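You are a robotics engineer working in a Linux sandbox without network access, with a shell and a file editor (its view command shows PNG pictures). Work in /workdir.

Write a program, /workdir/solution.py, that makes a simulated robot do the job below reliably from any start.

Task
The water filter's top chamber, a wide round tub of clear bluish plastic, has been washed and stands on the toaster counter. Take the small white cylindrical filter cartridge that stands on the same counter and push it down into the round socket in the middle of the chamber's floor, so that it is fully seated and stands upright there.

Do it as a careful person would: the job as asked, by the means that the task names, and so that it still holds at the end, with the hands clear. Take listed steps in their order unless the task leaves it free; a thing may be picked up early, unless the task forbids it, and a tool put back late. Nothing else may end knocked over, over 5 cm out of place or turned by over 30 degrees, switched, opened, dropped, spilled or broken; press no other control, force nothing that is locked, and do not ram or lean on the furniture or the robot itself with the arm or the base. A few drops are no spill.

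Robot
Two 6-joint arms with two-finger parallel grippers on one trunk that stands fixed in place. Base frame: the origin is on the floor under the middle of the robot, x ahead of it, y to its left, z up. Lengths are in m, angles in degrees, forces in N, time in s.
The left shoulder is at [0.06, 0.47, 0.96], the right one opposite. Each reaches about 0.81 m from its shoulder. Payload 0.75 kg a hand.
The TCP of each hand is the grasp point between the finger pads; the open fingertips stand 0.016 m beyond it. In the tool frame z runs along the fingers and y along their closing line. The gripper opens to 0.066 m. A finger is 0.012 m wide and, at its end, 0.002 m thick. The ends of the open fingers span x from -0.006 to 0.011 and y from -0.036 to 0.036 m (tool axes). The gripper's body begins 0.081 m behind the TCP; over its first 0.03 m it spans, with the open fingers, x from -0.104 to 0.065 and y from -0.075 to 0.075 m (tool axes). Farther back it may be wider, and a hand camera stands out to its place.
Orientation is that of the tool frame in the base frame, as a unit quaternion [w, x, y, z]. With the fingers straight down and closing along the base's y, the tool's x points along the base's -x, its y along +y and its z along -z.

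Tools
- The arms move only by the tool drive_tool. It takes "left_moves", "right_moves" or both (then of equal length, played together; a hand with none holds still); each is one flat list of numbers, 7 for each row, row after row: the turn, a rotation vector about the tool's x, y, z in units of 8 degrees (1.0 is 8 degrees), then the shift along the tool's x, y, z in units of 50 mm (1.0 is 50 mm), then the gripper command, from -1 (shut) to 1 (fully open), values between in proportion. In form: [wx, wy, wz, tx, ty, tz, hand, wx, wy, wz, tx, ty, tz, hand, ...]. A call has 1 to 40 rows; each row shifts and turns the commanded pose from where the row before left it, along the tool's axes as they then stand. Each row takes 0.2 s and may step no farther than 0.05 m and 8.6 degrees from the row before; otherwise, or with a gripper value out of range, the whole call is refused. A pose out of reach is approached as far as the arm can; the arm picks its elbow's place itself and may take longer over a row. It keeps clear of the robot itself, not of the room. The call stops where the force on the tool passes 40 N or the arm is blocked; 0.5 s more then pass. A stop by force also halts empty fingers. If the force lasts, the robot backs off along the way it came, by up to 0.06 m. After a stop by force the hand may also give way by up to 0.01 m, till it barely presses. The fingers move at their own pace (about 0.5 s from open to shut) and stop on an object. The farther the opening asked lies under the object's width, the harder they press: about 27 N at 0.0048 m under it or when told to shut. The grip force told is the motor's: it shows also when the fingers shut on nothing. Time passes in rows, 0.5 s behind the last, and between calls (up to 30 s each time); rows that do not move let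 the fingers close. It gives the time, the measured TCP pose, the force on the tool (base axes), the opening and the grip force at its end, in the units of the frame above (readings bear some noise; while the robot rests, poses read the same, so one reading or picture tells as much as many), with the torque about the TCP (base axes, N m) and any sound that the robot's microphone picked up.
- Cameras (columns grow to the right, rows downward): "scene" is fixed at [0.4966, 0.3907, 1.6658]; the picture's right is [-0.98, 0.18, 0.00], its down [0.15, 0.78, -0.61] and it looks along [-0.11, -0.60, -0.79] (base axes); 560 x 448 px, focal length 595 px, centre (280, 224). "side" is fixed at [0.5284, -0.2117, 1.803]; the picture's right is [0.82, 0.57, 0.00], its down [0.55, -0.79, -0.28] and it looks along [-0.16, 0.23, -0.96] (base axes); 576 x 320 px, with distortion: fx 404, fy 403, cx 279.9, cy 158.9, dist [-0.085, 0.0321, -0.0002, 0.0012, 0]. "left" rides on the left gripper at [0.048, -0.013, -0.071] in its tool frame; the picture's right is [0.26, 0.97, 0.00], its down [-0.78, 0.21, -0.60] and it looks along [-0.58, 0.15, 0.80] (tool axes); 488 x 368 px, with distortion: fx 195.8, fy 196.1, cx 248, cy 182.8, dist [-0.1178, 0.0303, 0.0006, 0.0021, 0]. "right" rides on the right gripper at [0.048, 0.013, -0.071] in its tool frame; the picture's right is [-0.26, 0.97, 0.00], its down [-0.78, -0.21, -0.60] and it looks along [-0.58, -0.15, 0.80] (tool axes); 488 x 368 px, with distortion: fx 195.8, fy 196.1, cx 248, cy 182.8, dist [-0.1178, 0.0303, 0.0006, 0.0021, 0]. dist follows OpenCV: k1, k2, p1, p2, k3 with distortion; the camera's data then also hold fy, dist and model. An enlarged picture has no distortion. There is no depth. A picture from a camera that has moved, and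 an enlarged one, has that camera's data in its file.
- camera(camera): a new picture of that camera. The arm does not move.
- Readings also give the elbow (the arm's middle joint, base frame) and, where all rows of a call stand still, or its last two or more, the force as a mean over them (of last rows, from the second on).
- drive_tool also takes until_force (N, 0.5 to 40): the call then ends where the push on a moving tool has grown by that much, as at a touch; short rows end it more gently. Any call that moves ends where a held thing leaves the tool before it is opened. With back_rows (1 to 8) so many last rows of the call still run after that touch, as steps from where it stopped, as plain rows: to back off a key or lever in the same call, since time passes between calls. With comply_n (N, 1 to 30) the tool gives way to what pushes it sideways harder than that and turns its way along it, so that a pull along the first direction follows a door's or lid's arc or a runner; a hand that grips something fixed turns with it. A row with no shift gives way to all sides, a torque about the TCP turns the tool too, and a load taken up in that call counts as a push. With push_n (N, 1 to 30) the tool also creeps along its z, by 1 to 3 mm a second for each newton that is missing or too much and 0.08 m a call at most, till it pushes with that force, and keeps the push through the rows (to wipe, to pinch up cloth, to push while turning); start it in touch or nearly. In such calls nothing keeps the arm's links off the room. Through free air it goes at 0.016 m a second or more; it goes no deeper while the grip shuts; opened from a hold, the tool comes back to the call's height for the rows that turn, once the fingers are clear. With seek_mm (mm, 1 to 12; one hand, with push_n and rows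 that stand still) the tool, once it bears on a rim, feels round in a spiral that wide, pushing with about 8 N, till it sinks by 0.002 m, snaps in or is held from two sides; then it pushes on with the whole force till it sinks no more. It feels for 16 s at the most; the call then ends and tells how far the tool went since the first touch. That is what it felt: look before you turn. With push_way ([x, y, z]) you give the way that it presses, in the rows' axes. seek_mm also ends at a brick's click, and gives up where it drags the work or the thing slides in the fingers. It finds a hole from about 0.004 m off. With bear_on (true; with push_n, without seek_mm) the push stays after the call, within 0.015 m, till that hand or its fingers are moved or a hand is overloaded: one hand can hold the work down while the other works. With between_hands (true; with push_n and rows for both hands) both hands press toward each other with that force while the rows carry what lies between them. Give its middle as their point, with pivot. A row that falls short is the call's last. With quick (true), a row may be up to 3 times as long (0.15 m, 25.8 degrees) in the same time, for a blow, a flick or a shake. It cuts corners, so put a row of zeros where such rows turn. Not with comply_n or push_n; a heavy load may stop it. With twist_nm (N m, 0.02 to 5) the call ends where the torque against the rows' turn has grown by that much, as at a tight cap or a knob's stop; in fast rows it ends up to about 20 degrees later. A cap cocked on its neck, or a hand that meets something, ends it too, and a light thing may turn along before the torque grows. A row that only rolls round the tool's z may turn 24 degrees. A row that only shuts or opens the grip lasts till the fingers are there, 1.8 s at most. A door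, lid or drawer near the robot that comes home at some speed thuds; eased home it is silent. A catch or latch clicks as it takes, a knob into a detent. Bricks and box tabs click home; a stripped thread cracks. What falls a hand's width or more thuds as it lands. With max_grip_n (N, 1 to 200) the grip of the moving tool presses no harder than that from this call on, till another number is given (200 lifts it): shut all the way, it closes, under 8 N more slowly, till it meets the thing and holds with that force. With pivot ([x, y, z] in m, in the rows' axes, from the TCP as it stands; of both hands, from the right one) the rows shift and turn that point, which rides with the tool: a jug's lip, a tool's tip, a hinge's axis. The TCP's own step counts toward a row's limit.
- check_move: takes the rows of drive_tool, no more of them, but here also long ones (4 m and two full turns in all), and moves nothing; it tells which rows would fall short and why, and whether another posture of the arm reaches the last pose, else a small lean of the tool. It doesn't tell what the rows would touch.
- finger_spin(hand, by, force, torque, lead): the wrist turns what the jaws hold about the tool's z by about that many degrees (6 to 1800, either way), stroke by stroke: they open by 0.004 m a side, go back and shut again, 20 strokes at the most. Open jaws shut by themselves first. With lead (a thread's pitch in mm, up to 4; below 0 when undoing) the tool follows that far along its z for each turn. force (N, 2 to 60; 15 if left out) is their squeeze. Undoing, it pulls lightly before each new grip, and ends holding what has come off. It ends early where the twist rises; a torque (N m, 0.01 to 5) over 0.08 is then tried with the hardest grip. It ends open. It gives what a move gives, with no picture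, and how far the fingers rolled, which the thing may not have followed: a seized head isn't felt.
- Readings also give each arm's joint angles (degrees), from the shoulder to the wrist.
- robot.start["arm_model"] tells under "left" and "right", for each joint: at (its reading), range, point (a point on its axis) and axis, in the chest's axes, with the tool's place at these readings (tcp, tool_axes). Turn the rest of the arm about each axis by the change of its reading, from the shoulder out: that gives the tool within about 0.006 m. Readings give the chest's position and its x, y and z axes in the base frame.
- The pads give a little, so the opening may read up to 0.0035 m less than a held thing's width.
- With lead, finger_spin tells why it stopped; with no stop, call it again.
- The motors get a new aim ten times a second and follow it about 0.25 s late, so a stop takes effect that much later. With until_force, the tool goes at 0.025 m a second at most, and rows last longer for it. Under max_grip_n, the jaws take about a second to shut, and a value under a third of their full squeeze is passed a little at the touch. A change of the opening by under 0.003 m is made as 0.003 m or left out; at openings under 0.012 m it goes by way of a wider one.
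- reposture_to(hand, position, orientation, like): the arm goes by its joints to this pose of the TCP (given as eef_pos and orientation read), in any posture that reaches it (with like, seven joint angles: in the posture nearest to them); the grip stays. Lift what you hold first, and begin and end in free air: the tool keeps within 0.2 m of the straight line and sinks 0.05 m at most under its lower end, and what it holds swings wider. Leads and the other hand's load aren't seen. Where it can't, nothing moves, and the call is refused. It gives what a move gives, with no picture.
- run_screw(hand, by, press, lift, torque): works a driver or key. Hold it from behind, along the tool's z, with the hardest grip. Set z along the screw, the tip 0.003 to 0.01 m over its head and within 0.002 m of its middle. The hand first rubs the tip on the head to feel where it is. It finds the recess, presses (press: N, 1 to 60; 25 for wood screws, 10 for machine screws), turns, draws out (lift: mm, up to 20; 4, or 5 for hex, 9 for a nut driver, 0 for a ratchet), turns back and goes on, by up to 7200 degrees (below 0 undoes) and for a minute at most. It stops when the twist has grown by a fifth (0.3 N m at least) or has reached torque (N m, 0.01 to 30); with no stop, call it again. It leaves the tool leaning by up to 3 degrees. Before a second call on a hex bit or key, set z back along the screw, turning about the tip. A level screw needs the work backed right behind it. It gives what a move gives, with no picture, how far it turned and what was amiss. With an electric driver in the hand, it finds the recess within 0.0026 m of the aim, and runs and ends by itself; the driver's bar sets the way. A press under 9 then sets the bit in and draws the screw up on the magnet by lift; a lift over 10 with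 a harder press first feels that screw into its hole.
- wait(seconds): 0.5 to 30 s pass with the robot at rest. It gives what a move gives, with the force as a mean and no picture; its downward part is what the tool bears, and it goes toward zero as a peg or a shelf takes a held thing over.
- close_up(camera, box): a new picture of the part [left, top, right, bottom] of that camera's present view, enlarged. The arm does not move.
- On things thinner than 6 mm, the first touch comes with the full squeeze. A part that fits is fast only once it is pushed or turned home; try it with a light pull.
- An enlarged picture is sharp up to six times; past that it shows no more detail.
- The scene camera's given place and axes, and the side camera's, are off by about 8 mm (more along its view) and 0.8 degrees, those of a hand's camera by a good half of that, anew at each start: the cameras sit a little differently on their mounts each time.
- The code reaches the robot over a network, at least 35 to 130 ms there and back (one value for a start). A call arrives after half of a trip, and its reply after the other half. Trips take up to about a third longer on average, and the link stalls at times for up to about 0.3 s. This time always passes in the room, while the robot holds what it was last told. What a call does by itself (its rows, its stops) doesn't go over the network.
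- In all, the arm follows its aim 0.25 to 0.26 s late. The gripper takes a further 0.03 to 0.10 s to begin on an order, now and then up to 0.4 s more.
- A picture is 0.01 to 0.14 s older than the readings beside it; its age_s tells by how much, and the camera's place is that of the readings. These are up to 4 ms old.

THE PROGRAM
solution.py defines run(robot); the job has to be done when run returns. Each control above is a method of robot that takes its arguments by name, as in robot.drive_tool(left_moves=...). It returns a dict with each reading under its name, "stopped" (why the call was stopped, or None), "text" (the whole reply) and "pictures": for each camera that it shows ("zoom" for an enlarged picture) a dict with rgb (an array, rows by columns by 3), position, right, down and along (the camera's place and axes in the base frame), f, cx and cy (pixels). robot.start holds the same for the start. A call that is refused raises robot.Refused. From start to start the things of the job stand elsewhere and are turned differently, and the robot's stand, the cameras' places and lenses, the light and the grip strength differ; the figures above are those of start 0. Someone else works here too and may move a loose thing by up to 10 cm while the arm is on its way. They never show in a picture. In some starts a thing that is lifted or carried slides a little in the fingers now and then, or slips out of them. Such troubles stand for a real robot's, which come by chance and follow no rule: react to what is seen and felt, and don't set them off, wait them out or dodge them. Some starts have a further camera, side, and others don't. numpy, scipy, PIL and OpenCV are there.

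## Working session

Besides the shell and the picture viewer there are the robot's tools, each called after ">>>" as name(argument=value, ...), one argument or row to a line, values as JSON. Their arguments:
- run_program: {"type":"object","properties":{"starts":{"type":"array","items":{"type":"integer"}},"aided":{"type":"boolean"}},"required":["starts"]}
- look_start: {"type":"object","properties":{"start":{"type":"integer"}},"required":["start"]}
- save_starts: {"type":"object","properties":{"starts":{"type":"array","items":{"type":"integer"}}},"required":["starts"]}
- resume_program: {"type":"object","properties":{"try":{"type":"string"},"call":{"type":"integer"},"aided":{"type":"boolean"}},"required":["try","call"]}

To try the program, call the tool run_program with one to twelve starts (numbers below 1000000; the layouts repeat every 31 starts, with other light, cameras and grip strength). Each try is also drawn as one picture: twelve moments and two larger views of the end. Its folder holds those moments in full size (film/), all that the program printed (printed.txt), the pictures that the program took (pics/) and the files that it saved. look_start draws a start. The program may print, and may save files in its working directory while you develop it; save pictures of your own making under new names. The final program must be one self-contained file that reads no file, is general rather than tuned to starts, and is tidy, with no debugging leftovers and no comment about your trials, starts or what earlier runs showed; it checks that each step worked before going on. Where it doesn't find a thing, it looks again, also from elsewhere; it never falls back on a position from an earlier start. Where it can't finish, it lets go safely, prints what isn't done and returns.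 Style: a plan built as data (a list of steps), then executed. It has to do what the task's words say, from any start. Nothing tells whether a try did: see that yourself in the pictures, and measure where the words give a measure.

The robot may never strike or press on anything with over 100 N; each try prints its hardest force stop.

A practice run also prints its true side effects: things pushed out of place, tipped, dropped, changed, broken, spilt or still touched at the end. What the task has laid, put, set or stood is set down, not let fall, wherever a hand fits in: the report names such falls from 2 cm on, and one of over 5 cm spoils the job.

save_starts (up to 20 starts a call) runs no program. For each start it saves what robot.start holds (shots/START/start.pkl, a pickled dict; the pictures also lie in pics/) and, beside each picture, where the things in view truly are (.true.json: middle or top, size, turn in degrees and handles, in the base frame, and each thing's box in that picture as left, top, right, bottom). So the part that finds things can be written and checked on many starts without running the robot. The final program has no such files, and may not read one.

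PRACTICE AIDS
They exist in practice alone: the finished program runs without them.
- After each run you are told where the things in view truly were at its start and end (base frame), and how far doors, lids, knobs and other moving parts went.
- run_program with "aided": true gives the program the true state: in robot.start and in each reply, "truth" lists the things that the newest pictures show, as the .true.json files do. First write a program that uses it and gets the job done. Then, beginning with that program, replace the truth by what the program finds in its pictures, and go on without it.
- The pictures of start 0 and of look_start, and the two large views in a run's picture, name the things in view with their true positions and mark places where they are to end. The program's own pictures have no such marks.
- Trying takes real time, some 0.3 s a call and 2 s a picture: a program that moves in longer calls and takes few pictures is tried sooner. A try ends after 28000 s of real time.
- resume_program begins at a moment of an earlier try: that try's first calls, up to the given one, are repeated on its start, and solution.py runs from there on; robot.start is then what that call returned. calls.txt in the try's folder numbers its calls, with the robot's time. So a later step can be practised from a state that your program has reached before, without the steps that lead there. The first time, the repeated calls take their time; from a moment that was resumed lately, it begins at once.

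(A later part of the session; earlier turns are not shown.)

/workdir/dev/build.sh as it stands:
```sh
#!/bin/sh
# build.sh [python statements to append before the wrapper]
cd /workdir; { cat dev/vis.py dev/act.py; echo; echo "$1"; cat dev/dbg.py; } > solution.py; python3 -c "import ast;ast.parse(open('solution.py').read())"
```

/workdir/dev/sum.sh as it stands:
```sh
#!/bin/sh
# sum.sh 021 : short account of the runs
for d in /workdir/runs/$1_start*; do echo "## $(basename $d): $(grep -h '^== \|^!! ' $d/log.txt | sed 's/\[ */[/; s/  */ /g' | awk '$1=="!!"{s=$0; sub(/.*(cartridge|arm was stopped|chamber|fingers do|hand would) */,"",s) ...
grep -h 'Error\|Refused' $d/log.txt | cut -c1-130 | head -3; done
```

```bash
cd /workdir; sed -n 1,480p dev/act.py
```

```text
SHOULDER = np.array([0.06, 0.47, 0.96])
WRIST = 0.2                             # from the TCP back to the wrist
STRETCH = 0.577                         # farthest from its shoulder that the wrist works well
EASY_STRETCH, FULL_STRETCH = 0.555, 0.595
WORKTOP = 0.91                          # usual height of a counter, where searches begin
PAD = np.array([0.003, 0.0, 0.005])     # middle of the pads in the tool frame
FINGERS_DOWN = np.diag([1.0, -1.0, -1.0])
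SWING = 13.0                            # least angle of the hand off the arm's plane, for the wrist's stops
OPEN, LOOSE, SHUT = 0.066, 0.058, 0.0   # openings of the fingers
SEAT, COLLAR = 0.011, 0.024             # heights of the socket's floor and top over the chamber's base
DEEP_GRIP, SAFE_GRIP, HIGH_GRIP = 0.035, 0.04, 0.05    # heights on the cartridge at which its body is held
KNOB = 0.067                            # height at which its knob is held
LYING = np.array([0.999, 0.0, 0.035])   # its axis when it lies
MOST_TILT = 21
LOW, HIGH = 0.022, 0.125                # heights at which it is carried along the counter and over the rim
SIGHT_BIAS = 0.0012                     # seen from within, the chamber seems this much too far ahead
PUSH = 32.0                             # N
ROUNDS = 12

Grasp = namedtuple('Grasp', 'cost axes height')


class Setback(Exception):
    """A step did not work; the job is made safe, looked over and planned anew."""


def hand_axes(bearing, lean, roll=0.0):
    """Fingers down, then leaning towards the bearing, with the camera on top."""
    return Rotation.from_euler('ZXY', [bearing, roll, -lean], degrees=True).as_matrix() @ FINGERS_DOWN


def heading(way):
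    return np.degrees(np.arctan2(way[1], way[0]))


def flat(way):
    return way * [1, 1, 0]


def ahead(axes):
    """The level direction in which the hand leans."""
    return unit(flat(axes[:, 2]))


def leaning(axes, angle, way):
    return turn(np.radians(angle) * np.cross(way, UP)) @ axes


def apart(a, b):
    return np.hypot(*(a - b)[:2])


@lru_cache(maxsize=None)
def hand_outline(opening):
    """Points along the edges of the fingers, the palm, the motor and the camera, in the tool frame."""
    half = opening / 2
    lines = [((-0.003, half + 0.002, 0.016), (-0.027, half + 0.026, -0.048)),
             ((0.009, half + 0.002, 0.016), (0.022, half + 0.028, -0.042)),
             ((-0.020, half + 0.026, -0.048), (-0.020, half + 0.026, -0.081)),
             ((-0.025, 0.052, -0.06), (-0.025, 0.052, -0.09)),
             ((-0.021, 0.0, -0.081), (-0.021, 0.075, -0.081)),
             ((-0.021, 0.075, -0.081), (-0.021, 0.075, -0.105)),
             ((-0.021, 0.075, -0.081), (0.024, 0.075, -0.081)),
             ((-0.029, 0.0, -0.092), (-0.029, 0.035, -0.092)),
             ((-0.029, 0.025, -0.102), (-0.104, 0.025, -0.102)),
             ((-0.029, 0.0, -0.102), (-0.104, 0.0, -0.102)),
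             ((0.035, 0.035, -0.058), (0.07, 0.035, -0.08)),
             ((0.07, 0.0, -0.08), (0.07, 0.035, -0.08))]
    points = np.vstack([np.linspace(a, b, 20) for a, b in lines])
    return np.vstack([points, points * [1, -1, 1]])


def headroom(place, axes, tub, opening):
    """How high over the chamber's rim those parts of the hand are that cross its wall."""
    points = place + hand_outline(opening) @ axes.T - tub
    radius, height = TUB['rim']
    at_wall = np.abs(np.hypot(*points[:, :2].T) - radius + 0.002) < 0.004
    return np.min(points[at_wall, 2] - height, initial=1.0)


def clearance(place, axes, tub):
    """How far the open hand is from the outside of the chamber, and how high over the counter."""
    points = place + hand_outline(OPEN) @ axes.T - tub
    beyond = np.column_stack([np.hypot(*points[:, :2].T), points[:, 2]]) - TUB['rim']
    return np.linalg.norm(np.maximum(beyond, 0), axis=1).min(), points[:, 2].min()


class Arm:
    """One arm with its camera. Its poses are the readings, levelled by what the camera has seen."""

    def __init__(self, job, side):
        self.job, self.side = job, side
        self.sign = 1 if side == 'left' else -1
        self.shoulder = SHOULDER * [1, self.sign, 1]
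        self.aim = self.reading()[1]
        self.skew = np.eye(3)
        self.mount, self.mount_quality = np.zeros(3), 0.0
        self.grip = OPEN
        self.held = None                # foot and axis of the cartridge in the tool frame
        self.carry = self.aim           # the hand's axes with it, kept steady against the joints' friction
        self.lens = View(job.robot.camera(camera=side)['pictures'][side])
        self.eye, self.gaze = (self.lens.eye - self.place) @ self.axes, self.axes.T @ self.lens.axes

    def reading(self):
        w, x, y, z = self.job.reply[self.side + '_orientation']
        return np.array(self.job.reply[self.side + '_eef_pos']), Rotation.from_quat([x, y, z, w]).as_matrix()

    @property
    def place(self):
        return self.reading()[0]

    @property
    def axes(self):
        return self.skew @ self.reading()[1]

    @property
    def opening(self):
        return self.job.reply[self.side + '_gripper_width']

    @property
    def holds_knob(self):
        return 0.01 < self.opening < 0.033

    def held_pose(self):
        """The foot and the axis of the held cartridge."""
        foot, axis = self.held
        return self.place + self.axes @ foot, self.axes @ axis

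    def held_bottom(self):
        return cartridge_corners(*self.held_pose())[:, 2].min()

    def bearing(self, place):
        return heading(place - self.shoulder)

    def outward(self, place):
        return unit(flat(place - self.shoulder))

    def stance(self, place, lean, swing=SWING):
        """The hand's axes for working at a place, swung towards the arm's own side."""
        return hand_axes(self.bearing(place) + self.sign * swing, lean)

    def angles(self, place, axes):
        """The hand's swing (0 to 360, between the wrist's stops) and its leans to the left and outward."""
        axes = yaw(-self.bearing(place)) @ axes
        tip = tipping(-UP, axes[:, 2])
        left, inward, _ = Rotation.from_matrix(tip).as_rotvec(degrees=True)
        return np.array([self.sign * heading(tip.T @ axes[:, 0]) % 360, left, -inward])

    def posed(self, place, angles):
        swing, left, outward = angles
        return yaw(self.bearing(place)) @ turn(np.radians([left, -outward, 0])) @ hand_axes(self.sign * swing, 0)

    def wrist(self, place, axes):
        return place - WRIST * self.skew.T @ axes[:, 2] - self.shoulder

    def stretch(self, place, axes):
        return np.linalg.norm(self.wrist(place, axes))

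    def drawn_in(self, place, axes):
        """The place, moved level towards the shoulder till it is in easy reach."""
        wrist = self.wrist(place, axes)
        excess = np.hypot(*wrist[:2]) - np.sqrt(EASY_STRETCH ** 2 - wrist[2] ** 2)
        return place - max(excess, 0) * unit(flat(wrist))

    def in_reach(self, place, axes):
        """The pose, leaning as much farther out as the reach demands, and drawn in if that is not enough."""
        for extra in np.arange(0, 12, 0.5):
            leaned = leaning(axes, extra, self.outward(place))
            if self.stretch(place, leaned) < STRETCH:
                return place, leaned
        return self.drawn_in(place, axes), axes

    def least_lean(self, pad, limit=STRETCH):
        """The steepest lean at which the pads reach a place."""
        for lean in range(40, 66):
            axes = self.stance(pad, lean)
            if self.stretch(pad - axes @ PAD, axes) < limit:
                break
        return lean

    def drive(self, rows, **options):
        """Plays rows of (turn in degrees, shift in m), both in the commanded tool frame."""
        for first in range(0, len(rows), 40):
            moves = [float(x) for turned, shift in rows[first:first + 40]
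                     for x in (*turned / 8, *shift / 0.05, 2 * self.grip / OPEN - 1)]
            self.job.reply = self.job.robot.drive_tool(**{self.side + '_moves': moves}, **options)
            if self.job.reply['stopped']:
                self.aim = self.reading()[1]
                return self.job.reply['stopped']
            for turned, _ in rows[first:first + 40]:
                self.aim = self.aim @ turn(np.radians(turned))

    def shift(self, way, count, **options):
        return self.drive([(np.zeros(3), self.aim.T @ way / count)] * count, **options)

    def move(self, place, axes, step=0.03):
        """Commands the way from where the tool is to the pose; the soft joints may stop short of it."""
        start, lead = self.place, self.aim @ self.axes.T
        first, last = self.angles(start, self.axes), self.angles(place, axes)
        last[0] = np.clip(last[0], 2, 358)
        if np.hypot(*last[1:]) > 78:
            raise Setback('the hand would have to lean too far')
        for count in itertools.count(int(np.linalg.norm(place - start) / step) + 1):
            aims = [self.aim] + [lead @ self.posed(start + share * (place - start), first + share * (last - first))
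                                 for share in np.arange(1, count + 1) / count]
            turns = Rotation.from_matrix([a.T @ b for a, b in zip(aims, aims[1:])]).as_rotvec(degrees=True)
            if np.linalg.norm(turns, axis=1).max() < min(7, 300 * step):
                break
        rows = [(turned, aim.T @ (place - start) / count) for turned, aim in zip(turns, aims)]
        if stopped := self.drive(rows):
            raise Setback(f'the {self.side} arm was stopped: {stopped}')

    def settle(self, place, axes, step, within):
        for _ in range(4):
            self.move(place, axes, step)
            if np.linalg.norm(self.place - place) < within:
                break

        self.grip = opening
        self.shift(np.zeros(3), 2)

    def view(self, around=None, span=0.0):
        """A picture from the hand, enlarged if a place is given, with the fingers masked."""
        place, axes = self.reading()
        if around is None:
            view = View(self.job.robot.camera(camera=self.side)['pictures'][self.side])
        else:
            self.lens.eye, self.lens.axes = place + self.axes @ (self.eye - self.mount), self.axes @ self.gaze
            view = self.job.close_up(self.side, self.lens, around, span)
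        view.eye = place + self.skew @ (view.eye - place - axes @ self.mount)
        view.axes = self.skew @ view.axes
        hide_fingers(view, place, self.axes, self.opening)
        return view

    def find_fingers(self):
        """Measures where the camera truly sits, from the open fingertips in its picture."""
        if self.mount_quality < 0.9:
            view = self.view(self.place + 0.008 * self.axes[:, 2], 0.062)
            view.free[:] = 1
            fit = fit_fingers(view, self.place - self.axes @ self.mount, self.axes, self.opening)
            if fit.share() > max(self.mount_quality, 0.6):
                self.mount, self.mount_quality = self.mount + self.axes.T @ (fit.place - self.place), fit.share()

    def level(self, fit):
        """Takes the fitted thing as standing upright, corrects the readings by it and gives its place."""
        correction = tipping(fit.up, UP)
        self.skew = correction @ self.skew
        return self.place + correction @ (fit.place - self.place)


class Job:
    """What is known of the chamber (tub) and the cartridge, and the steps that a plan is made of."""

    def __init__(self, robot):
        self.robot, self.reply = robot, robot.start
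        self.arms = [Arm(self, 'right'), Arm(self, 'left')]
        self.tub = None                         # middle of the chamber's base
        self.foot, self.axis = None, UP         # of the cartridge, while no hand holds it
        self.counter = WORKTOP
        self.owner = self.arms[0]               # the arm on whose side of the chamber the cartridge was found
        self.done = False

    # Looking

    def close_up(self, camera, view, around, span):
        """An enlarged picture that reaches span (m) to either side of a place."""
        size = np.array(view.rgb.shape[1::-1])
        half = size / size[0] * np.clip(view.focal[0] * span / np.linalg.norm(around - view.eye), size[0] / 12, size[0] / 2)
        middle = np.clip(view.project(around), half, size - half)
        box = [int(x) for x in np.r_[middle - half, middle + half]]
        return View(self.robot.close_up(camera=camera, box=box)['pictures']['zoom'])

    def search_tub(self, view, places):
        score, place = tub_guess(view, places)
        fit = fit_tub(view, tub_guess(view, grid(place, [0.012, 0.012, 0.024], [0.003, 0.003, 0.004]))[1])
        return fit if score > 0.3 and fit.share('rim') > 0.7 and fit.share('rim', 'floor', 'base') > 0.55 else None

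    def search_cartridge(self, view, places, enlarge):
        """Looks for the cartridge over these places of the counter, first for it standing, then for it lying."""
        pixels = view.project(places + 0.04 * UP)
        in_reach = np.any([np.hypot(*(places - arm.shoulder)[:, :2].T) < 0.82 for arm in self.arms], 0)
        places = places[(pixels > 0).all(1) & (pixels < view.rgb.shape[1::-1]).all(1) & in_reach]
        if len(places):
            for height, directions in ((SEAL, [UP]), (0.022, [yaw(angle) @ LYING for angle in range(0, 180, 15)])):
                for seal, axis in seal_guesses(view, places + height * UP, directions, 4):
                    if fit := match_cartridge(enlarge(seal, 0.085), seal, axis, 0.03, 0.024):
                        return fit

    def note_cartridge(self, fit):
        self.foot, self.axis = fit.place, UP if stands(fit.up) else yaw(heading(fit.up)) @ LYING

    def look_from_room(self):
        worktop = np.array([0.62, 0.0, WORKTOP])
        for camera in ('scene', 'side'):
            if camera in self.robot.start['pictures'] and (self.tub is None or self.foot is None):
                view = View(self.robot.camera(camera=camera)['pictures'][camera])
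                if self.tub is None and (fit := self.search_tub(view, grid(worktop, [0.3, 0.55, 0], [0.008] * 3))):
                    self.tub = np.r_[fit.place[:2], WORKTOP]
                if self.foot is None and (fit := self.search_cartridge(
                        view, grid(worktop, [0.3, 0.55, 0], [0.002] * 3), partial(self.close_up, camera, view))):
                    self.note_cartridge(fit)
                    self.foot = np.r_[self.foot[:2], WORKTOP + (0 if stands(self.axis) else 0.02)]

    def look_past_arms(self):
        for arm in self.arms:
            self.park(arm)
        self.look_from_room()

    def look_from_hand(self, arm, sideways):
        spot = np.array([0.6, arm.sign * sideways, WORKTOP])
        self.bring_up(arm)
        self.look_over(arm, spot)
        if self.tub is None:
            self.see_tub(arm, spot, 0.25)
        if self.foot is None:
            self.see_cartridge(arm, spot, UP, 0.3)

    def tub_view(self, arm):
        view = arm.view()
        if arm.held or self.foot is not None:
            hide(view, cartridge_corners(*(arm.held_pose() if arm.held else (self.foot, self.axis))))
        return view

    def see_tub(self, arm, middle, span):
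        fit = self.search_tub(self.tub_view(arm), grid(middle, [span, span, 0.012], [0.005, 0.005, 0.012]))
        if fit:
            self.tub = arm.level(fit)
            self.counter = self.tub[2]
        return fit

    def track_tub(self, arm):
        """Measures the chamber anew from just above it or within it."""
        view = self.tub_view(arm)
        for reach in (0.008, 0.02):
            fit = fit_tub(view, self.tub, tilt=1.5, reach=reach)
            if fit.share() > 0.6:
                self.tub = fit.place - SIGHT_BIAS * ahead(arm.axes)
                return
        raise Setback('the chamber is not where it was seen')

    def see_cartridge(self, arm, foot, axis, span=0.0):
        """Looks closely where the cartridge is thought to be, then within span all round."""
        seal = foot + SEAL * axis
        fit = match_cartridge(arm.view(seal - 0.008 * axis, 0.07), seal, axis, 0.02, 0.016)
        if not fit and span:
            fit = self.search_cartridge(arm.view(), grid(np.r_[foot[:2], self.counter], [span, span, 0], [0.002] * 3), arm.view)
        if fit:
            self.note_cartridge(fit)
        return fit

    def see_held(self, arm, must=True):
        """Checks that the cartridge is still in the fingers and measures how it sits there.

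        Fingers that hold it by the knob hide it; their opening then tells where it is."""
        if arm.opening < 0.01:
            arm.held = None
            raise Setback('the cartridge is not in the fingers')
        if arm.holds_knob:
            foot, axis = arm.held
            arm.held = (PAD - KNOB * axis if (PAD - foot) @ axis < SEAL + 0.008 else foot), axis
            return
        foot, axis = arm.held_pose()
        view = arm.view(foot + PROFILE[2, 1] * axis, 0.045)
        pad = arm.place + arm.axes @ PAD
        turned = [turn(np.radians(angle) * arm.axes[:, 1]) @ axis for angle in range(-36, 37, 6)]
        fits = []
        for guesses, tilt in (([(foot, axis)], 3.0),
                              ([(pad - height * a, a) for a in turned for height in np.arange(0.02, 0.06, 0.006)], 5.0)):
            fit = fit_cartridge(view, guesses, tilt)
            if np.linalg.norm(np.cross(pad - fit.place, fit.up)) < 0.012 and len(fit.hits) > 40:
                fits.append(fit)
                if fit.share() > 0.8:
                    break
        if fits and (fit := max(fits, key=Fit.share)).share() > 0.66:
            arm.held = (fit.place - arm.place) @ arm.axes, fit.up @ arm.axes
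        elif must:
            raise Setback('the cartridge is not seen in the fingers')

    def in_socket(self, arm):
        """Whether the held cartridge's foot is within the socket, or well centred in its mouth."""
        foot = arm.held_pose()[0]
        off, height = apart(foot, self.tub), foot[2] - self.tub[2]
        return height < COLLAR - 0.003 and off < 0.007 or height < COLLAR + 0.007 and off < 0.0016

    # Getting about

    def look_over(self, arm, place):
        axes = arm.stance(place, 58)
        arm.move(arm.drawn_in(np.r_[place[:2], self.counter + 0.23] - 0.17 * ahead(axes), axes), axes)

    def park(self, arm):
        if abs(arm.place[1]) < 0.4 or arm.place[0] > 0.42:
            home = np.array([0.29, arm.sign * 0.45, 1.16])
            swing, _, lean = arm.angles(arm.place, arm.axes)
            arm.move(home, arm.posed(home, [np.clip(swing, 25, 335), 0, lean]), 0.04)

    def bring_up(self, arm):
        """Clears the other arm away and turns this hand so that its camera is on top."""
        self.park(self.other_arm(arm))
        if arm.angles(arm.place, arm.axes)[0] > 90:
            ready = np.array([0.30, arm.sign * 0.33, 1.17])
            arm.move(ready, arm.stance(ready, 0, 25), 0.04)
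            arm.move(ready + 0.06 * UP, arm.stance(ready, 30, 25))

    def rise(self, arm):
        """Takes the hand straight up until it and its load are over the chamber's rim, and a little back."""
        for height, back in ((0.125, 0.0), (0.185, 0.04)):
            if arm.place[2] < self.counter + height - 0.01:
                place = np.r_[arm.place[:2], self.counter + height] - back * arm.outward(arm.place)
                arm.settle(*arm.in_reach(place, arm.axes), 0.01, 0.012)

    def bring_foot(self, arm, place, step):
        """Moves the held cartridge so that its foot comes to the place, as upright as reach and room allow."""
        foot, axis = arm.held
        upright = tipping(arm.axes @ axis, UP) @ arm.axes
        swing = arm.angles(arm.place, arm.axes)[0]
        upright = min((yaw(arm.bearing(place) + side - heading(upright[:, 2])) @ upright for side in (SWING, -SWING)),
                      key=lambda axes: abs(arm.angles(place, axes)[0] - swing))
        options = []
        for tilt in np.arange(-20, 35, 0.5):
            axes = leaning(upright, tilt, ahead(upright))
            if arm.stretch(place - axes @ foot, axes) < STRETCH:
                if apart(place, self.tub) < 0.01:
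                    lowest = np.r_[place[:2], self.tub[2] + COLLAR - 0.007]
                    lacking = -headroom(lowest - axes @ foot, axes, self.tub, arm.opening) + 0.01 * max(0, -5 - tilt)
                else:
                    lacking = 0.012 - clearance(place - axes @ foot, axes, np.r_[self.tub[:2], self.counter])[1]
                options.append((abs(tilt) + 1000 * max(lacking, 0), axes))
        if not options:
            raise Setback('the place is out of reach')
        axes = min(options, key=lambda option: option[0])[1]
        if (Rotation.from_matrix(arm.carry.T @ axes).magnitude() > np.radians(1.5)
                or arm.stretch(place - arm.carry @ foot, arm.carry) > STRETCH + 0.002):
            arm.carry = axes
        arm.move(place - arm.carry @ foot, arm.carry, step)

    def guide_foot(self, arm, place, step):
        """Moves the foot to a place counted from the chamber's base, and measures both anew."""
        self.bring_foot(arm, self.tub + place, step)
        self.see_held(arm)
        self.track_tub(arm)

    def pad_place(self, height):
        """Where the pads take the cartridge at that height on it."""
        return self.foot + height * self.axis + (0 if stands(self.axis) else 0.003) * UP

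    def close_on(self, arm, axes, height):
        """Brings the pads to that height on the cartridge and shuts them."""
        for within in (0.0015, 0.002, 0.002, 0.0025, 0.003, 0.004, 0.005, 0.006):
            before = self.pad_place(height)
            arm.move(before - axes @ PAD, axes, 0.008)
            if not self.see_cartridge(arm, self.foot, self.axis) or apart(self.pad_place(height), before) > 0.01:
                raise Setback('the cartridge moved between the fingers')
            if np.abs(self.pad_place(height) - arm.place - arm.axes @ PAD).max() < within:
                break
        else:
            raise Setback('the fingers do not come to the cartridge')
        foot, axis = (self.foot - arm.place) @ arm.axes, self.axis @ arm.axes
        foot[1] = -height * axis[1]
        arm.held, arm.carry, self.foot = (foot, axis), axes, None
        arm.set_grip(SHUT)
        self.see_held(arm)

    # Steps

    def survey(self):
        """Finds the chamber and the cartridge, from the room's cameras or else from the hands, and looks closely."""
        self.foot = None
        looks = [self.look_from_room, self.look_past_arms] + [
            partial(self.look_from_hand, arm, sideways) for arm in self.arms for sideways in (0.1, 0.35, -0.05)]
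        for look in looks:
            look()
            if self.tub is not None and self.foot is not None:
                arm = self.owner = self.nearest_arm(self.foot)
                self.sight_tub(arm)
                self.look_over(arm, self.foot)
                if self.see_cartridge(arm, self.foot, self.axis, 0.16):
```

```bash
cd /workdir; sed -n 480,835p dev/act.py
```

```text
                if self.see_cartridge(arm, self.foot, self.axis, 0.16):
                    return
                self.foot = None
        raise Setback('the %s was not found' % ('chamber' if self.tub is None else 'cartridge'))

    def sight_tub(self, arm):
        """Brings this arm's camera over the chamber and measures the chamber by it."""
        self.bring_up(arm)
        self.look_over(arm, self.tub)
        arm.find_fingers()
        if not self.see_tub(arm, self.tub, 0.12):
            self.tub = None
            raise Setback('the chamber is not where it was seen')

    def pick(self, arm, choose):
        """Closes in on the cartridge, looking again at each station, and takes it with the grasp that choose gives."""
        stations = [(0.13, 0.135), (0.07, 0.085), (0.03, 0.058), (0.007, 0.022)]
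        station, standing = 0, stands(self.axis)
        for _ in range(16):
            if station == 0 and (stands(self.axis) != standing or not (grasp := choose(arm))):
                raise Setback('the cartridge cannot be taken as planned')
            back, up = stations[station]
            before, axis = self.pad_place(grasp.height), self.axis
            place = before - back * flat(grasp.axes[:, 2]) + up * UP - grasp.axes @ PAD
            arm.move(*arm.in_reach(place, grasp.axes), 0.03 if station == 0 else 0.012)
            arm.find_fingers()
            if not (fit := self.see_cartridge(arm, self.foot, self.axis, 0.16)):
                raise Setback('the cartridge is not where it was seen')
            if stands(self.axis):
                self.foot = arm.level(fit)
            if apart(self.pad_place(grasp.height), before) > 0.012 or self.axis @ axis < np.cos(np.radians(8)):
                if station > 1:
                    self.rise(arm)
                station = 0
            elif (station := station + 1) == len(stations):
                self.counter = cartridge_corners(self.foot, self.axis)[:, 2].min()
                return self.close_on(arm, grasp.axes, grasp.height)
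        raise Setback('the cartridge does not keep still')

    def lift(self, arm, height):
        """Raises the cartridge to that height over the counter and checks the hold."""
        place = arm.place + (self.counter + height - arm.held_bottom()) * UP
        arm.settle(*arm.in_reach(place, arm.carry), 0.012, 0.01)
        self.see_held(arm)

    def check_hold(self, arm):
        foot, axis = arm.held
        lean = self.socket_lean(arm)
        if ((PAD - foot) @ axis > max(SEAL + 0.002, self.socket_grip(arm, lean) + 0.006)
                or lean - np.degrees(np.arccos(-axis[2])) > MOST_TILT - 4):
            raise Setback('the cartridge has slid in the fingers')

    def carry_to_tub(self, arm):
        """Carries the cartridge to the chamber's near side and measures the chamber from there."""
        for _ in range(5):
            tub = self.tub
            axes = arm.stance(tub, 48)
            arm.move(arm.drawn_in(tub - 0.14 * ahead(axes) + 0.185 * UP, axes), axes, 0.015)
            self.see_held(arm, must=False)
            if not self.see_tub(arm, tub, 0.12):
                self.tub = None
                self.look_from_room()
                self.tub = tub if self.tub is None else self.tub
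            elif apart(self.tub, tub) < 0.01:
                return
        raise Setback('the chamber is not seen standing still')

    def enter_tub(self, arm):
        way = ahead(arm.stance(self.tub, 45))
        for back, up in ((0.06, 0.116), (0.02, 0.08), (0.0, 0.056), (0.0, 0.042)):
            self.guide_foot(arm, up * UP - back * way, 0.008)

    def lower_into_socket(self, arm):
        """Centres the foot over the socket and lowers it, to the floor or till the hand is near the rim."""
        for _ in range(24):
            foot, axis = arm.held_pose()
            off, height = apart(foot, self.tub), foot[2] - self.tub[2]
            dip = PROFILE[0, 0] * np.hypot(*axis[:2])
            lowest = max(SEAT + dip, height + 0.001 - headroom(arm.place, arm.axes, self.tub, arm.opening))
            if self.in_socket(arm) and height < lowest + 0.003:
                return
            if axis[2] < np.cos(np.radians(MOST_TILT)):
                raise Setback('the cartridge has turned too far in the fingers')
            if off < 0.004 and height < lowest + 0.005 and lowest > COLLAR + 0.008:
                raise Setback('the cartridge sits too deep in the fingers')
            free = self.in_socket(arm) or off < 0.002 and height < COLLAR + dip + 0.012
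            self.guide_foot(arm, max(lowest - 0.001, height - 0.014 if free else COLLAR + dip + 0.005) * UP, 0.004)
        raise Setback('the cartridge did not go into the socket')

    def let_go(self, arm):
        self.foot, axis = arm.held_pose()
        self.axis = UP if stands(axis) else axis
        arm.set_grip(LOOSE)
        arm.held = None

    def hold_knob(self, arm):
        """Takes the cartridge in the socket by its knob, where the fingers can bear on its shoulder."""
        knob = self.tub + (SEAT + KNOB) * UP
        axes = arm.stance(knob, max(arm.least_lean(knob), min(arm.least_lean(knob, EASY_STRETCH), 48)))
        place = knob + 0.008 * UP - axes @ PAD
        arm.settle(*arm.in_reach(place, axes), 0.008, 0.006)
        self.track_tub(arm)
        if not self.see_cartridge(arm, self.tub + SEAT * UP, UP):
            raise Setback('the cartridge does not stand in the socket')
        self.close_on(arm, axes, KNOB)
        if not arm.holds_knob:
            raise Setback('the fingers have missed the knob')
        if not self.in_socket(arm):
            self.lower_into_socket(arm)

    def press(self, arm):
        """Pushes straight down till the force has grown by PUSH, and checks that the cartridge took it.

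        The soft joints take some centimetres of command to build that force; a stop before then is their friction."""
        for _ in range(3):
            stopped = arm.shift(-0.1 * UP, 40, until_force=PUSH)
            if not stopped:
                arm.shift(0.1 * UP, 20)
            pad = arm.place + arm.axes @ PAD
            if not arm.holds_knob or apart(pad, self.tub) > 0.015:
                break
            row = re.search(r'row (\d+)', stopped or '')
            if not row or int(row[1]) >= 14:
                arm.held = (self.tub + SEAT * UP - arm.place) @ arm.axes, UP @ arm.axes
                return
        raise Setback('the cartridge did not take a firm push')

    def carry_low(self, arm, spot):
        """Carries the upright cartridge just over the counter, round the chamber, to a spot."""
        if apart(arm.held_pose()[0], spot) > 0.05:
            middle = flat((arm.held_pose()[0] + spot) / 2 - self.tub)
            middle = self.tub + unit(middle) * max(np.linalg.norm(middle), 0.175)
            self.bring_foot(arm, np.r_[middle[:2], self.counter + LOW], 0.015)
            self.see_held(arm, must=False)
        for _ in range(4):
            self.bring_foot(arm, np.r_[spot[:2], self.counter + LOW], 0.015)
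            self.see_held(arm, must=False)
            if apart(arm.held_pose()[0], spot) < 0.004:
                break

    def put_down(self, arm):
        """Lowers the cartridge where it is, upright if it nearly is, till the counter bears it, and lets go."""
        self.see_held(arm, must=False)
        foot, axis = arm.held_pose()
        for height, step in ((0.03, 0.012), (0.006, 0.006)):
            if arm.held_bottom() > self.counter + height or axis[2] < 0.99 and height < 0.01:
                if stands(axis):
                    self.bring_foot(arm, np.r_[foot[:2], self.counter + height], step)
                else:
                    arm.move(arm.place + (self.counter + height - arm.held_bottom()) * UP, arm.carry, step)
                self.see_held(arm, must=False)
        still = 0
        for _ in range(12):
            before = arm.place[2]
            arm.shift(-0.007 * UP, 2)
            still = still + 1 if before - arm.place[2] < 0.002 else 0
            if still >= (1 if arm.held_bottom() < self.counter + 0.006 else 3):
                arm.shift((0.005 + 0.007 * still) * UP, 2)
                return self.let_go(arm)
        raise Setback('there is no counter under the cartridge')

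    def turn_lying(self, arm):
        """Carries the lying cartridge to the free spot and turns it there so that it can be stood up."""
        _, place, axes = self.best_lay(arm, arm.carry, arm.held[1])
        arm.carry = axes
        arm.settle(*arm.in_reach(place + 0.045 * UP, axes), 0.025, 0.01)

    def stand_up(self, arm):
        """Rolls the hand half round over the free spot, which brings the lying cartridge upright."""
        spot = self.free_spot(arm)
        arm.move(arm.drawn_in(spot + 0.09 * UP, arm.carry), arm.carry, 0.015)
        self.bring_foot(arm, spot + 0.05 * UP, 0.025)

    def withdraw(self, arm):
        self.rise(arm)
        arm.set_grip(OPEN)

    def inspect(self, arm):
        """Checks from above that the cartridge stands upright on the socket's floor."""
        self.track_tub(arm)
        fit = self.see_cartridge(arm, self.tub + SEAT * UP, UP)
        if not (fit and apart(fit.place, self.tub) < 0.008 and fit.place[2] < self.tub[2] + COLLAR - 0.003
                and fit.up[2] > np.cos(np.radians(5))):
            raise Setback('the cartridge does not stand upright in the socket')
        self.done = True

    # Planning

    def nearest_arm(self, place):
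        return min(self.arms, key=lambda arm: apart(place, arm.shoulder))

    def other_arm(self, arm):
        return self.arms[arm is self.arms[0]]

    def free_spot(self, arm):
        """A place beside the chamber, on this arm's side, with room all round."""
        return np.r_[self.tub[:2] + [-0.07, arm.sign * 0.24], self.counter]

    def shared_spot(self, arm):
        """A place before the chamber, on this arm's side, where the other arm can take the cartridge."""
        other = self.other_arm(arm)
        for forward, sideways in ((-0.1, 0.11), (-0.108, 0.098), (-0.115, 0.085)):
            spot = np.r_[self.tub[:2] + [forward, arm.sign * sideways], self.counter]
            if self.socket_grasp(other, spot + 0.006 * other.outward(spot), strict=True):
                break
        return spot

    def awkwardness(self, arm, pad, axes, stretch=STRETCH):
        """What speaks against having the open hand there; infinite where it cannot be."""
        place = pad - axes @ PAD
        if arm.stretch(place + 0.005 * UP, axes) > stretch:
            return np.inf
        swing, _, outward = arm.angles(place, axes)
        from_tub, from_counter = clearance(place, axes, np.r_[self.tub[:2], self.counter])
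        if abs(swing - 180) > 181 - SWING or outward < -15 or from_tub < 0.005 or from_counter < 0.004:
            return np.inf
        return 1000 * (max(0.02 - from_tub, 0) + max(0.014 - from_counter, 0))

    def socket_lean(self, arm):
        return arm.least_lean(self.tub + (COLLAR + 0.044) * UP)

    def socket_grip(self, arm, lean):
        """The height at which the cartridge has to be held for the hand to stay over the rim at that lean."""
        pad = self.tub + 0.07 * UP
        axes = arm.stance(pad, lean)
        lowest_pad = 0.071 - headroom(pad - axes @ PAD, axes, self.tub, 0.044)
        height = max(DEEP_GRIP, min(lowest_pad - SEAT - 0.006, SAFE_GRIP), lowest_pad - COLLAR - 0.004)
        return height if height < HIGH_GRIP else KNOB

    def standing_grasp(self, arm, foot, options, swings, stretch=STRETCH):
        """The best grasp of the standing cartridge, of options (cost, lean, height); a hand that faces the
        counter is farthest from the things at its back and sides."""
        grasps = []
        for (cost, lean, height), swing in itertools.product(options, swings):
            axes = arm.stance(foot, lean, swing)
            cost += self.awkwardness(arm, foot + height * UP, axes, stretch) + 0.3 * abs(heading(axes[:, 2]))
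            grasps.append(Grasp(cost, axes, height))
        return cheapest(grasps)

    def socket_grasp(self, arm, foot=None, strict=False):
        """A grasp with which this arm can bring the cartridge into the socket; if strict, one nearly as deep as
        the socket allows. Only at the end of its reach does an arm carry it by the knob."""
        least = self.socket_lean(arm)
        heights = {lean: self.socket_grip(arm, max(least, lean - 3)) for lean in range(least, 66)}
        highest = max(heights[least] + 0.001, SAFE_GRIP if strict else HIGH_GRIP)
        options = [(2 * (lean - least) + 2000 * height, lean, height) for lean, height in heights.items() if height <= highest]
        return self.standing_grasp(arm, self.foot if foot is None else foot, options, np.arange(SWING, 60, 4))

    def fetching_grasp(self, arm):
        """Any grasp of the standing cartridge, as deep and as easy as may be."""
        options = [(abs(lean - 44) + 2000 * height, lean, height)
                   for lean in range(30, 69, 2) for height in (DEEP_GRIP, SAFE_GRIP, HIGH_GRIP, KNOB)]
        swings = np.arange(SWING, 86, 8)
        return (self.standing_grasp(arm, self.foot, options, np.r_[swings, -swings])
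                or self.standing_grasp(arm, self.foot, options, [SWING], FULL_STRETCH))

    def lying_grasps(self, arm, way, leans):
        """Grasps across the lying cartridge, the hand leaning along it towards its foot (way -1) or its knob."""
        for askew, lean, roll in itertools.product((0, -8, 8, -16, 16), leans, (0, -8, 8, -16, 16)):
            axes = hand_axes(heading(way * self.axis) + askew, lean, roll)
            cost = self.awkwardness(arm, self.pad_place(DEEP_GRIP), axes) + abs(askew) + 0.7 * abs(roll)
            yield Grasp(cost, axes, DEEP_GRIP), lean

    def standing_up_grasp(self, arm):
        return cheapest(grasp._replace(cost=grasp.cost + abs(lean - 44)) for grasp, lean in self.lying_grasps(arm, -1, range(28, 53, 4)))

    def best_lay(self, arm, axes, axis):
        """Cost and pose of the hand that lay the cartridge (axis in the tool frame) at the free spot, with its foot
        as nearly towards the counter's back as the arm can turn it."""
        pad, lays = self.free_spot(arm) + 0.024 * UP, []
        for off in range(-180, 180, 10):
            turned = yaw(arm.bearing(pad) + arm.sign * 25 + off - heading(-axes @ axis)) @ axes
            lays.append((abs(off) + self.awkwardness(arm, pad, turned), pad - turned @ PAD, turned))
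        return min(lays, key=lambda lay: lay[0])

    def turning_grasp(self, arm):
        grasps = [grasp for way in (-1, 1) for grasp, _ in self.lying_grasps(arm, way, range(-10, 56, 5)) if grasp.cost < np.inf]
        return cheapest(grasp._replace(cost=3 * grasp.cost + self.best_lay(arm, grasp.axes, self.axis @ grasp.axes)[0])
                        for grasp in sorted(grasps, key=lambda grasp: grasp.cost)[:60])

    def plan(self):
        """The steps (each with its arm and what else it takes) from the present state on. A plan that only brings
        the cartridge into a better state is followed by a new survey."""
        near = self.nearest_arm(self.foot)
        far = self.other_arm(near)
        inside = apart(self.foot + 0.03 * self.axis, self.tub) < TUB['rim'][0]
        if not stands(self.axis):
            if self.standing_up_grasp(near):
                steps = [(self.pick, near, self.standing_up_grasp), (self.lift, near, 0.05), (self.stand_up, near)]
            else:
                steps = [(self.pick, near, self.turning_grasp), (self.lift, near, 0.04), (self.turn_lying, near)]
            return steps + [(self.put_down, near), (self.withdraw, near)]

        arm, steps = near, []
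        if not inside:
            lean = self.socket_lean(near)
            arm = far if self.socket_grip(near, lean) > SAFE_GRIP and self.socket_lean(far) < lean - 1 else near
            spot = self.free_spot(near) if arm is near else self.shared_spot(near)
            if not self.socket_grasp(arm, strict=apart(self.foot, spot) > 0.015):
                steps += [(self.pick, near, self.fetching_grasp), (self.lift, near, LOW), (self.carry_low, near, spot),
                          (self.put_down, near), (self.withdraw, near)]
            if steps or arm is far:
                steps += [(self.sight_tub, arm)]
            steps += [(self.pick, arm, self.socket_grasp), (self.lift, arm, LOW), (self.check_hold, arm),
                      (self.lift, arm, HIGH), (self.check_hold, arm), (self.carry_to_tub, arm), (self.enter_tub, arm),
                      (self.lower_into_socket, arm), (self.let_go, arm)]
        return steps + [(step, arm) for step in (self.hold_knob, self.press, self.let_go, self.withdraw,
                                                 self.inspect, self.park)]

    def clearing_plan(self):
        """The steps that put down what a hand still holds and take the hands up."""
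        steps = []
        for arm in self.arms:
            if arm.held and arm.opening < 0.01:
                arm.held = None
            if arm.held:
                foot = arm.held_pose()[0]
                if self.in_socket(arm) or arm.holds_knob and apart(foot, self.tub) < 0.03 and foot[2] < self.tub[2] + 0.035:
                    steps += [(self.let_go, arm)]
                elif apart(foot, self.tub) < 0.125 or foot[0] < self.tub[0] - 0.115 and foot[2] > self.counter + 0.06:
                    steps += [(self.rise, arm), (self.bring_foot, arm, self.shared_spot(self.owner) + HIGH * UP, 0.015),
                              (self.put_down, arm)]
                else:
                    steps += [(self.put_down, arm)]
            if arm.held or arm.grip < OPEN or arm.place[2] < self.counter + 0.17:
                steps += [(self.withdraw, arm)]
        return steps


def cheapest(grasps):
    return min((grasp for grasp in grasps if grasp.cost < np.inf), key=lambda grasp: grasp.cost, default=None)


def execute(plan):
    for step, *arguments in plan:
        step(*arguments)


def run(robot):
    job = Job(robot)
    for _ in range(ROUNDS):
        try:
            execute(job.clearing_plan())
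            job.survey()
            execute(job.plan())
        except (Setback, robot.Refused) as setback:
            print(f'Setback: {setback}.')
        if job.done:
            print('Done: the cartridge is pressed home and stands upright in the socket.')
            return
    for plan in (job.clearing_plan, lambda: [(job.park, arm) for arm in job.arms]):
        try:
            execute(plan())
        except (Setback, robot.Refused) as setback:
            print(f'Setback: {setback}.')
    print('Not done: the cartridge is not seated in the socket.')
```

```bash
cd /workdir; dev/sum.sh 026; cat dev/exp8.py; cat dev/lg.sh; cat dev/sim.py; cat dev/last.py; cat dev/tq.py
```

```text
## 026_start14: {r 37 h35} fetchin lift ---- {r 28 h35} turning lift turn_ put_d {r 305 h35} turning !(is not seen in the) put_d {r 308 h35} turning !(held thing left th) {r 309 h35} turning !(is not seen in the) put_d {r 312 h35} turning lift !(held thing left th) {l 13 h42} socket_ lift lift IN {l 13 h67} PRESS  t=773.2
## 026_start2: {r 21 h35} fetchin lift ---- !(force on the tool ) !(force on the tool ) !(force on the tool ) !(force on the tool ) !(force on the tool ) !(force on the tool ) !(force on the tool ) !(force on the tool ) !(force on the tool ) !(force on the tool ) !(force on the tool ) !(force on the tool )  t=1040.2
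## 026_start3: !(is not where it wa) {r 37 h35} fetchin lift !(held thing left th) {r 29 h35} fetchin lift ---- !(force on the tool ) !(force on the tool ) !(force on the tool ) !(force on the tool ) !(force on the tool ) !(force on the tool ) !(force on the tool ) !(force on the tool ) !(force on the tool ) !(force on the tool ) !(force on the tool ) !(force on the tool )  t=747.4
## 026_start7: {r 29 h35} fetchin lift ---- !(is not seen in the) put_d {r 344 h35} turning lift turn_ put_d {r 20 h35} standin lift stand put_d {r 33 h40} socket_ lift lift !(has slid in the fi) put_d {r 33 h40} socket_ lift lift IN {r 13 h67} PRESS  t=432.2

_normal = run
def run(robot):
    job = Job(robot)
    rng = np.random.default_rng(int(1e4 * abs(robot.start['right_eef_pos'][1]) * 7 + 1e4 * robot.start['left_eef_pos'][0]) + SEED)
    arm = job.arms[0]
    for _ in range(3):
        try:
            execute(job.clearing_plan())
            job.survey()
            if not stands(job.axis): break
            job.pick(arm, job.fetching_grasp); job.lift(arm, 0.05)
            spot = job.tub + [rng.uniform(-0.04, 0.05), rng.uniform(-0.25, -0.19), 0]
            job.bring_foot(arm, spot + 0.05 * UP, 0.02)
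            a = rng.uniform(70, 290)
            way = yaw(arm.bearing(spot) + a) @ np.array([1., 0, 0])
            arm.move(*arm.in_reach(arm.place, leaning(arm.axes, 42, way)))
            log('TOPPLE', a)
            arm.set_grip(OPEN); arm.held = None; job.rise(arm)
            break
        except Setback: pass
    job.bring_up(arm); job.look_over(arm, job.tub)
    log('== done ---- t', job.reply['time'])
    robot.start = dict(robot.start, **{k: v for k, v in job.reply.items() if k != 'pictures'})
    _normal(robot)
#!/bin/sh
# lg.sh run from_t to_t : compact log between two robot times
awk -v a=$2 -v b=$3 '/^  drive/{t=substr($4,2)+0} t>=a && t<=b' /workdir/runs/$1/log.txt | sed 's/ q \[[^]]*\]//; s/ \(fo\|ri\|se\)[0-9].* all/ all/; s/ (the readings.*//; s/(right hand): //; s/(left hand): //; s/  */ /g' | cut -c1-170
exec(open('dev/vis.py').read()+open('dev/act.py').read())
np.set_printoptions(precision=1,suppress=True,linewidth=200)
def mk(tub,foot,skews=((0,0),(0,0)),axis=UP):
    j=Job.__new__(Job);j.arms=[]
    for side,sk in zip(('right','left'),skews):
        a=Arm.__new__(Arm);a.job=j;a.side=side;a.sign=1 if side=='left' else -1;a.shoulder=SHOULDER*[1,a.sign,1];a.skew=turn(np.radians([*sk,0]));j.arms.append(a)
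    j.tub=np.array(tub,float);j.foot=np.array(foot,float);j.axis=axis;j.counter=j.tub[2];return j
import sys;sys.path.insert(0,'dev')
from tq import *
# usage: last.py run:index ...  shows the logged fit of that picture
ims=[]
for a in sys.argv[1:]:
    r,i=a.split(':');D=load(r);d=D[int(i)]
    v=rebuild(d) if d['arm'] else View(d['pic'])
    fits=[]
    for name,place,axes,share,eye,ax in d.get('fits',[])[-1:]:
        v.eye,v.axes=eye,ax
        if name=='fit_tub' and d['cart'] is not None and not d['arm']['held']: hide(v,cartridge_corners(d['cart'],d['axis']))
        f=Fit(v,tub_edges if name=='fit_tub' else cartridge_edges,place,axes,[1e-5]*3+[1e-3]*3,[3]);fits.append(f)
        print(a,d['tag'],name,place*1e3,np.degrees(axes[:2,2]),'%.2f'%share,{str(k):(round(float(f.share(k)),2),int((f.names==k).sum())) for k in dict.fromkeys(f.names)})
    im=overlay(v,fits,1.4).copy();m=cv2.resize(v.free,im.shape[1::-1])<0.5;im[m]=im[m]*0.7+[0,0,70]
    ims.append(im)
sheet(ims,min(len(ims),3 if len(ims)>4 else 2),w=640)
import sys;sys.path.insert(0,'dev')
from tv import *
def load(r):
    D=pickle.load(open('runs/%s/data.pkl'%r,'rb'))
    for d in D:
        if d['pic']['rgb'].ndim<3: d['pic']['rgb']=cv2.imdecode(d['pic']['rgb'],1)
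    return D
def rebuild(d):
    v=View(d['pic'])
    if not d['arm']: return v
    a=d['arm'];place,axes=a['read'];sk=a['skew']
    v.eye=place+sk@(v.eye-place-axes@a['mount']);v.axes=sk@v.axes
    hide_fingers(v,place,sk@axes,a['w'])
    if a['held'] is not None and not d['box']:
        f,x=a['held'];hide(v,cartridge_corners(place+sk@axes@f,sk@axes@x))
    return v
```

```bash
cd /workdir; dev/build.sh ""; dev/lg.sh 026_start14 60 215 | grep -v '^ drive' | cut -c1-190 | head -60
```

```text
see_cart [ 489.8 -102.7 932.4] [ 10.9 2.3 515.7] [ 0.8 -0.3] #33 all0.87 TRUE c [522. -92. 931.] tilt 88 c-k [ -88. -252. -16.]
== done survey t 63.7
see_cart [ 489.9 -101.7 930.9] [ 10.8 2.4 515.7] [ 0.8 -0.3] #34 all0.95 TRUE c [522. -92. 931.] tilt 88 c-k [ -88. -252. -16.]
see_cart [ 489.4 -101.1 929.6] [ 10.8 2.4 515.7] [ 0.8 -0.3] #35 all0.97 TRUE c [522. -92. 931.] tilt 88 c-k [ -88. -252. -16.]
see_cart [ 488.9 -101.3 929.2] [ 10.9 2.4 515.7] [ 0.8 -0.3] #36 all0.85 TRUE c [522. -92. 931.] tilt 88 c-k [ -88. -252. -16.]
see_cart [ 488.9 -101.4 929.2] [ 11. 1.9 515.7] [ 0.8 -0.3] #37 all0.96 TRUE c [522. -92. 931.] tilt 88 c-k [ -88. -252. -16.]
see_cart [ 488.5 -101.5 929. ] [ 11. 2.2 515.7] [ 0.8 -0.3] #38 all0.96 TRUE c [522. -92. 931.] tilt 88 c-k [ -88. -252. -16.]
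see_cart [ 488.5 -101.9 928.9] [ 11. 2.1 515.7] [ 0.8 -0.3] #39 all1.00 TRUE c [522. -92. 931.] tilt 88 c-k [ -88. -252. -16.]
see_cart [ 488.7 -101.5 928.8] [ 11. 2.3 515.7] [ 0.8 -0.3] #40 all0.97 TRUE c [522. -92. 931.] tilt 88 c-k [ -88. -252. -16.]
see_cart [ 488.7 -101.7 928.8] [ 11.1 2.1 515.7] [ 0.8 -0.3] #41 all0.97 TRUE c [522. -92. 931.] tilt 88 c-k [ -88. -252. -16.]
see_cart [ 488.6 -101.5 928.8] [ 11. 2.3 515.7] [ 0.8 -0.3] #42 all0.96 TRUE c [522. -92. 931.] tilt 88 c-k [ -88. -252. -16.]
see_cart [ 488.3 -101.3 928.9] [ 11. 2.2 515.7] [ 0.8 -0.3] #43 all0.92 TRUE c [522. -92. 931.] tilt 88 c-k [ -88. -252. -16.]
held h35.9 [-1.7 -0.4 1.8] lean 133.2 roll -0.2 #44 all0.98 n47 TRUE c [522. -92. 932.] tilt 88 c-k [ -88. -252. -15.]
== grasp right [ 28.4 -21.4 39.6] h35
== done pick t 93.7 right turning_grasp
held h35.5 [-1.6 -0.2 1.7] lean 133.1 roll -0.1 #45 all0.98 n48 TRUE c [523. -91. 970.] tilt 88 c-k [ -87. -251. 23.]
== done lift t 96.2 right 0.04
== done turn_lying t 107.4 right
held h36.1 [-0.8 -1.1 0.9] lean 132.9 roll -0.2 #46 all0.98 n45 TRUE c [547. -79. 985.] tilt 86 c-k [ -63. -239. 38.]
held h36.0 [-0.5 -0.9 0.6] lean 132.8 roll -0.4 #47 all0.96 n47 TRUE c [547. -79. 963.] tilt 87 c-k [ -63. -239. 16.]
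held h36.1 [-0.3 -1.1 0.3] lean 132.9 roll -0.2 #48 all0.98 n47 TRUE c [547. -80. 937.] tilt 87 c-k [ -63. -240. -10.]
== done let_go t 115.5 right
== done put_down t 115.5 right
== done withdraw t 123.6 right
room [615.7 159.2 906. ] [519.1 -93.7 930. ]
see_tub [616. 159.4 906.4] [ 0.8 -0.4] #58 all0.93 TRUE [610. 160. 955.]
== done sight_tub t 151.7 right
see_cart False False [ 0.8 -0.4] #68 all0.41 TRUE c [539. -80. 931.] tilt 88 c-k [ -71. -240. -16.]
room [616. 159.4 906.4] [519.2 -93.3 930. ]
see_tub [615.7 160.2 906.6] [ 1. -0.3] #75 all0.93 TRUE [610. 160. 955.]
== done sight_tub t 183.0 right
see_cart False False [ 1. -0.3] #85 all0.39 TRUE c [539. -80. 931.] tilt 88 c-k [ -71. -240. -16.]
see_cart False False [ 1. -0.3] #95 all0.44 TRUE c [539. -80. 931.] tilt 88 c-k [ -71. -240. -16.]
```

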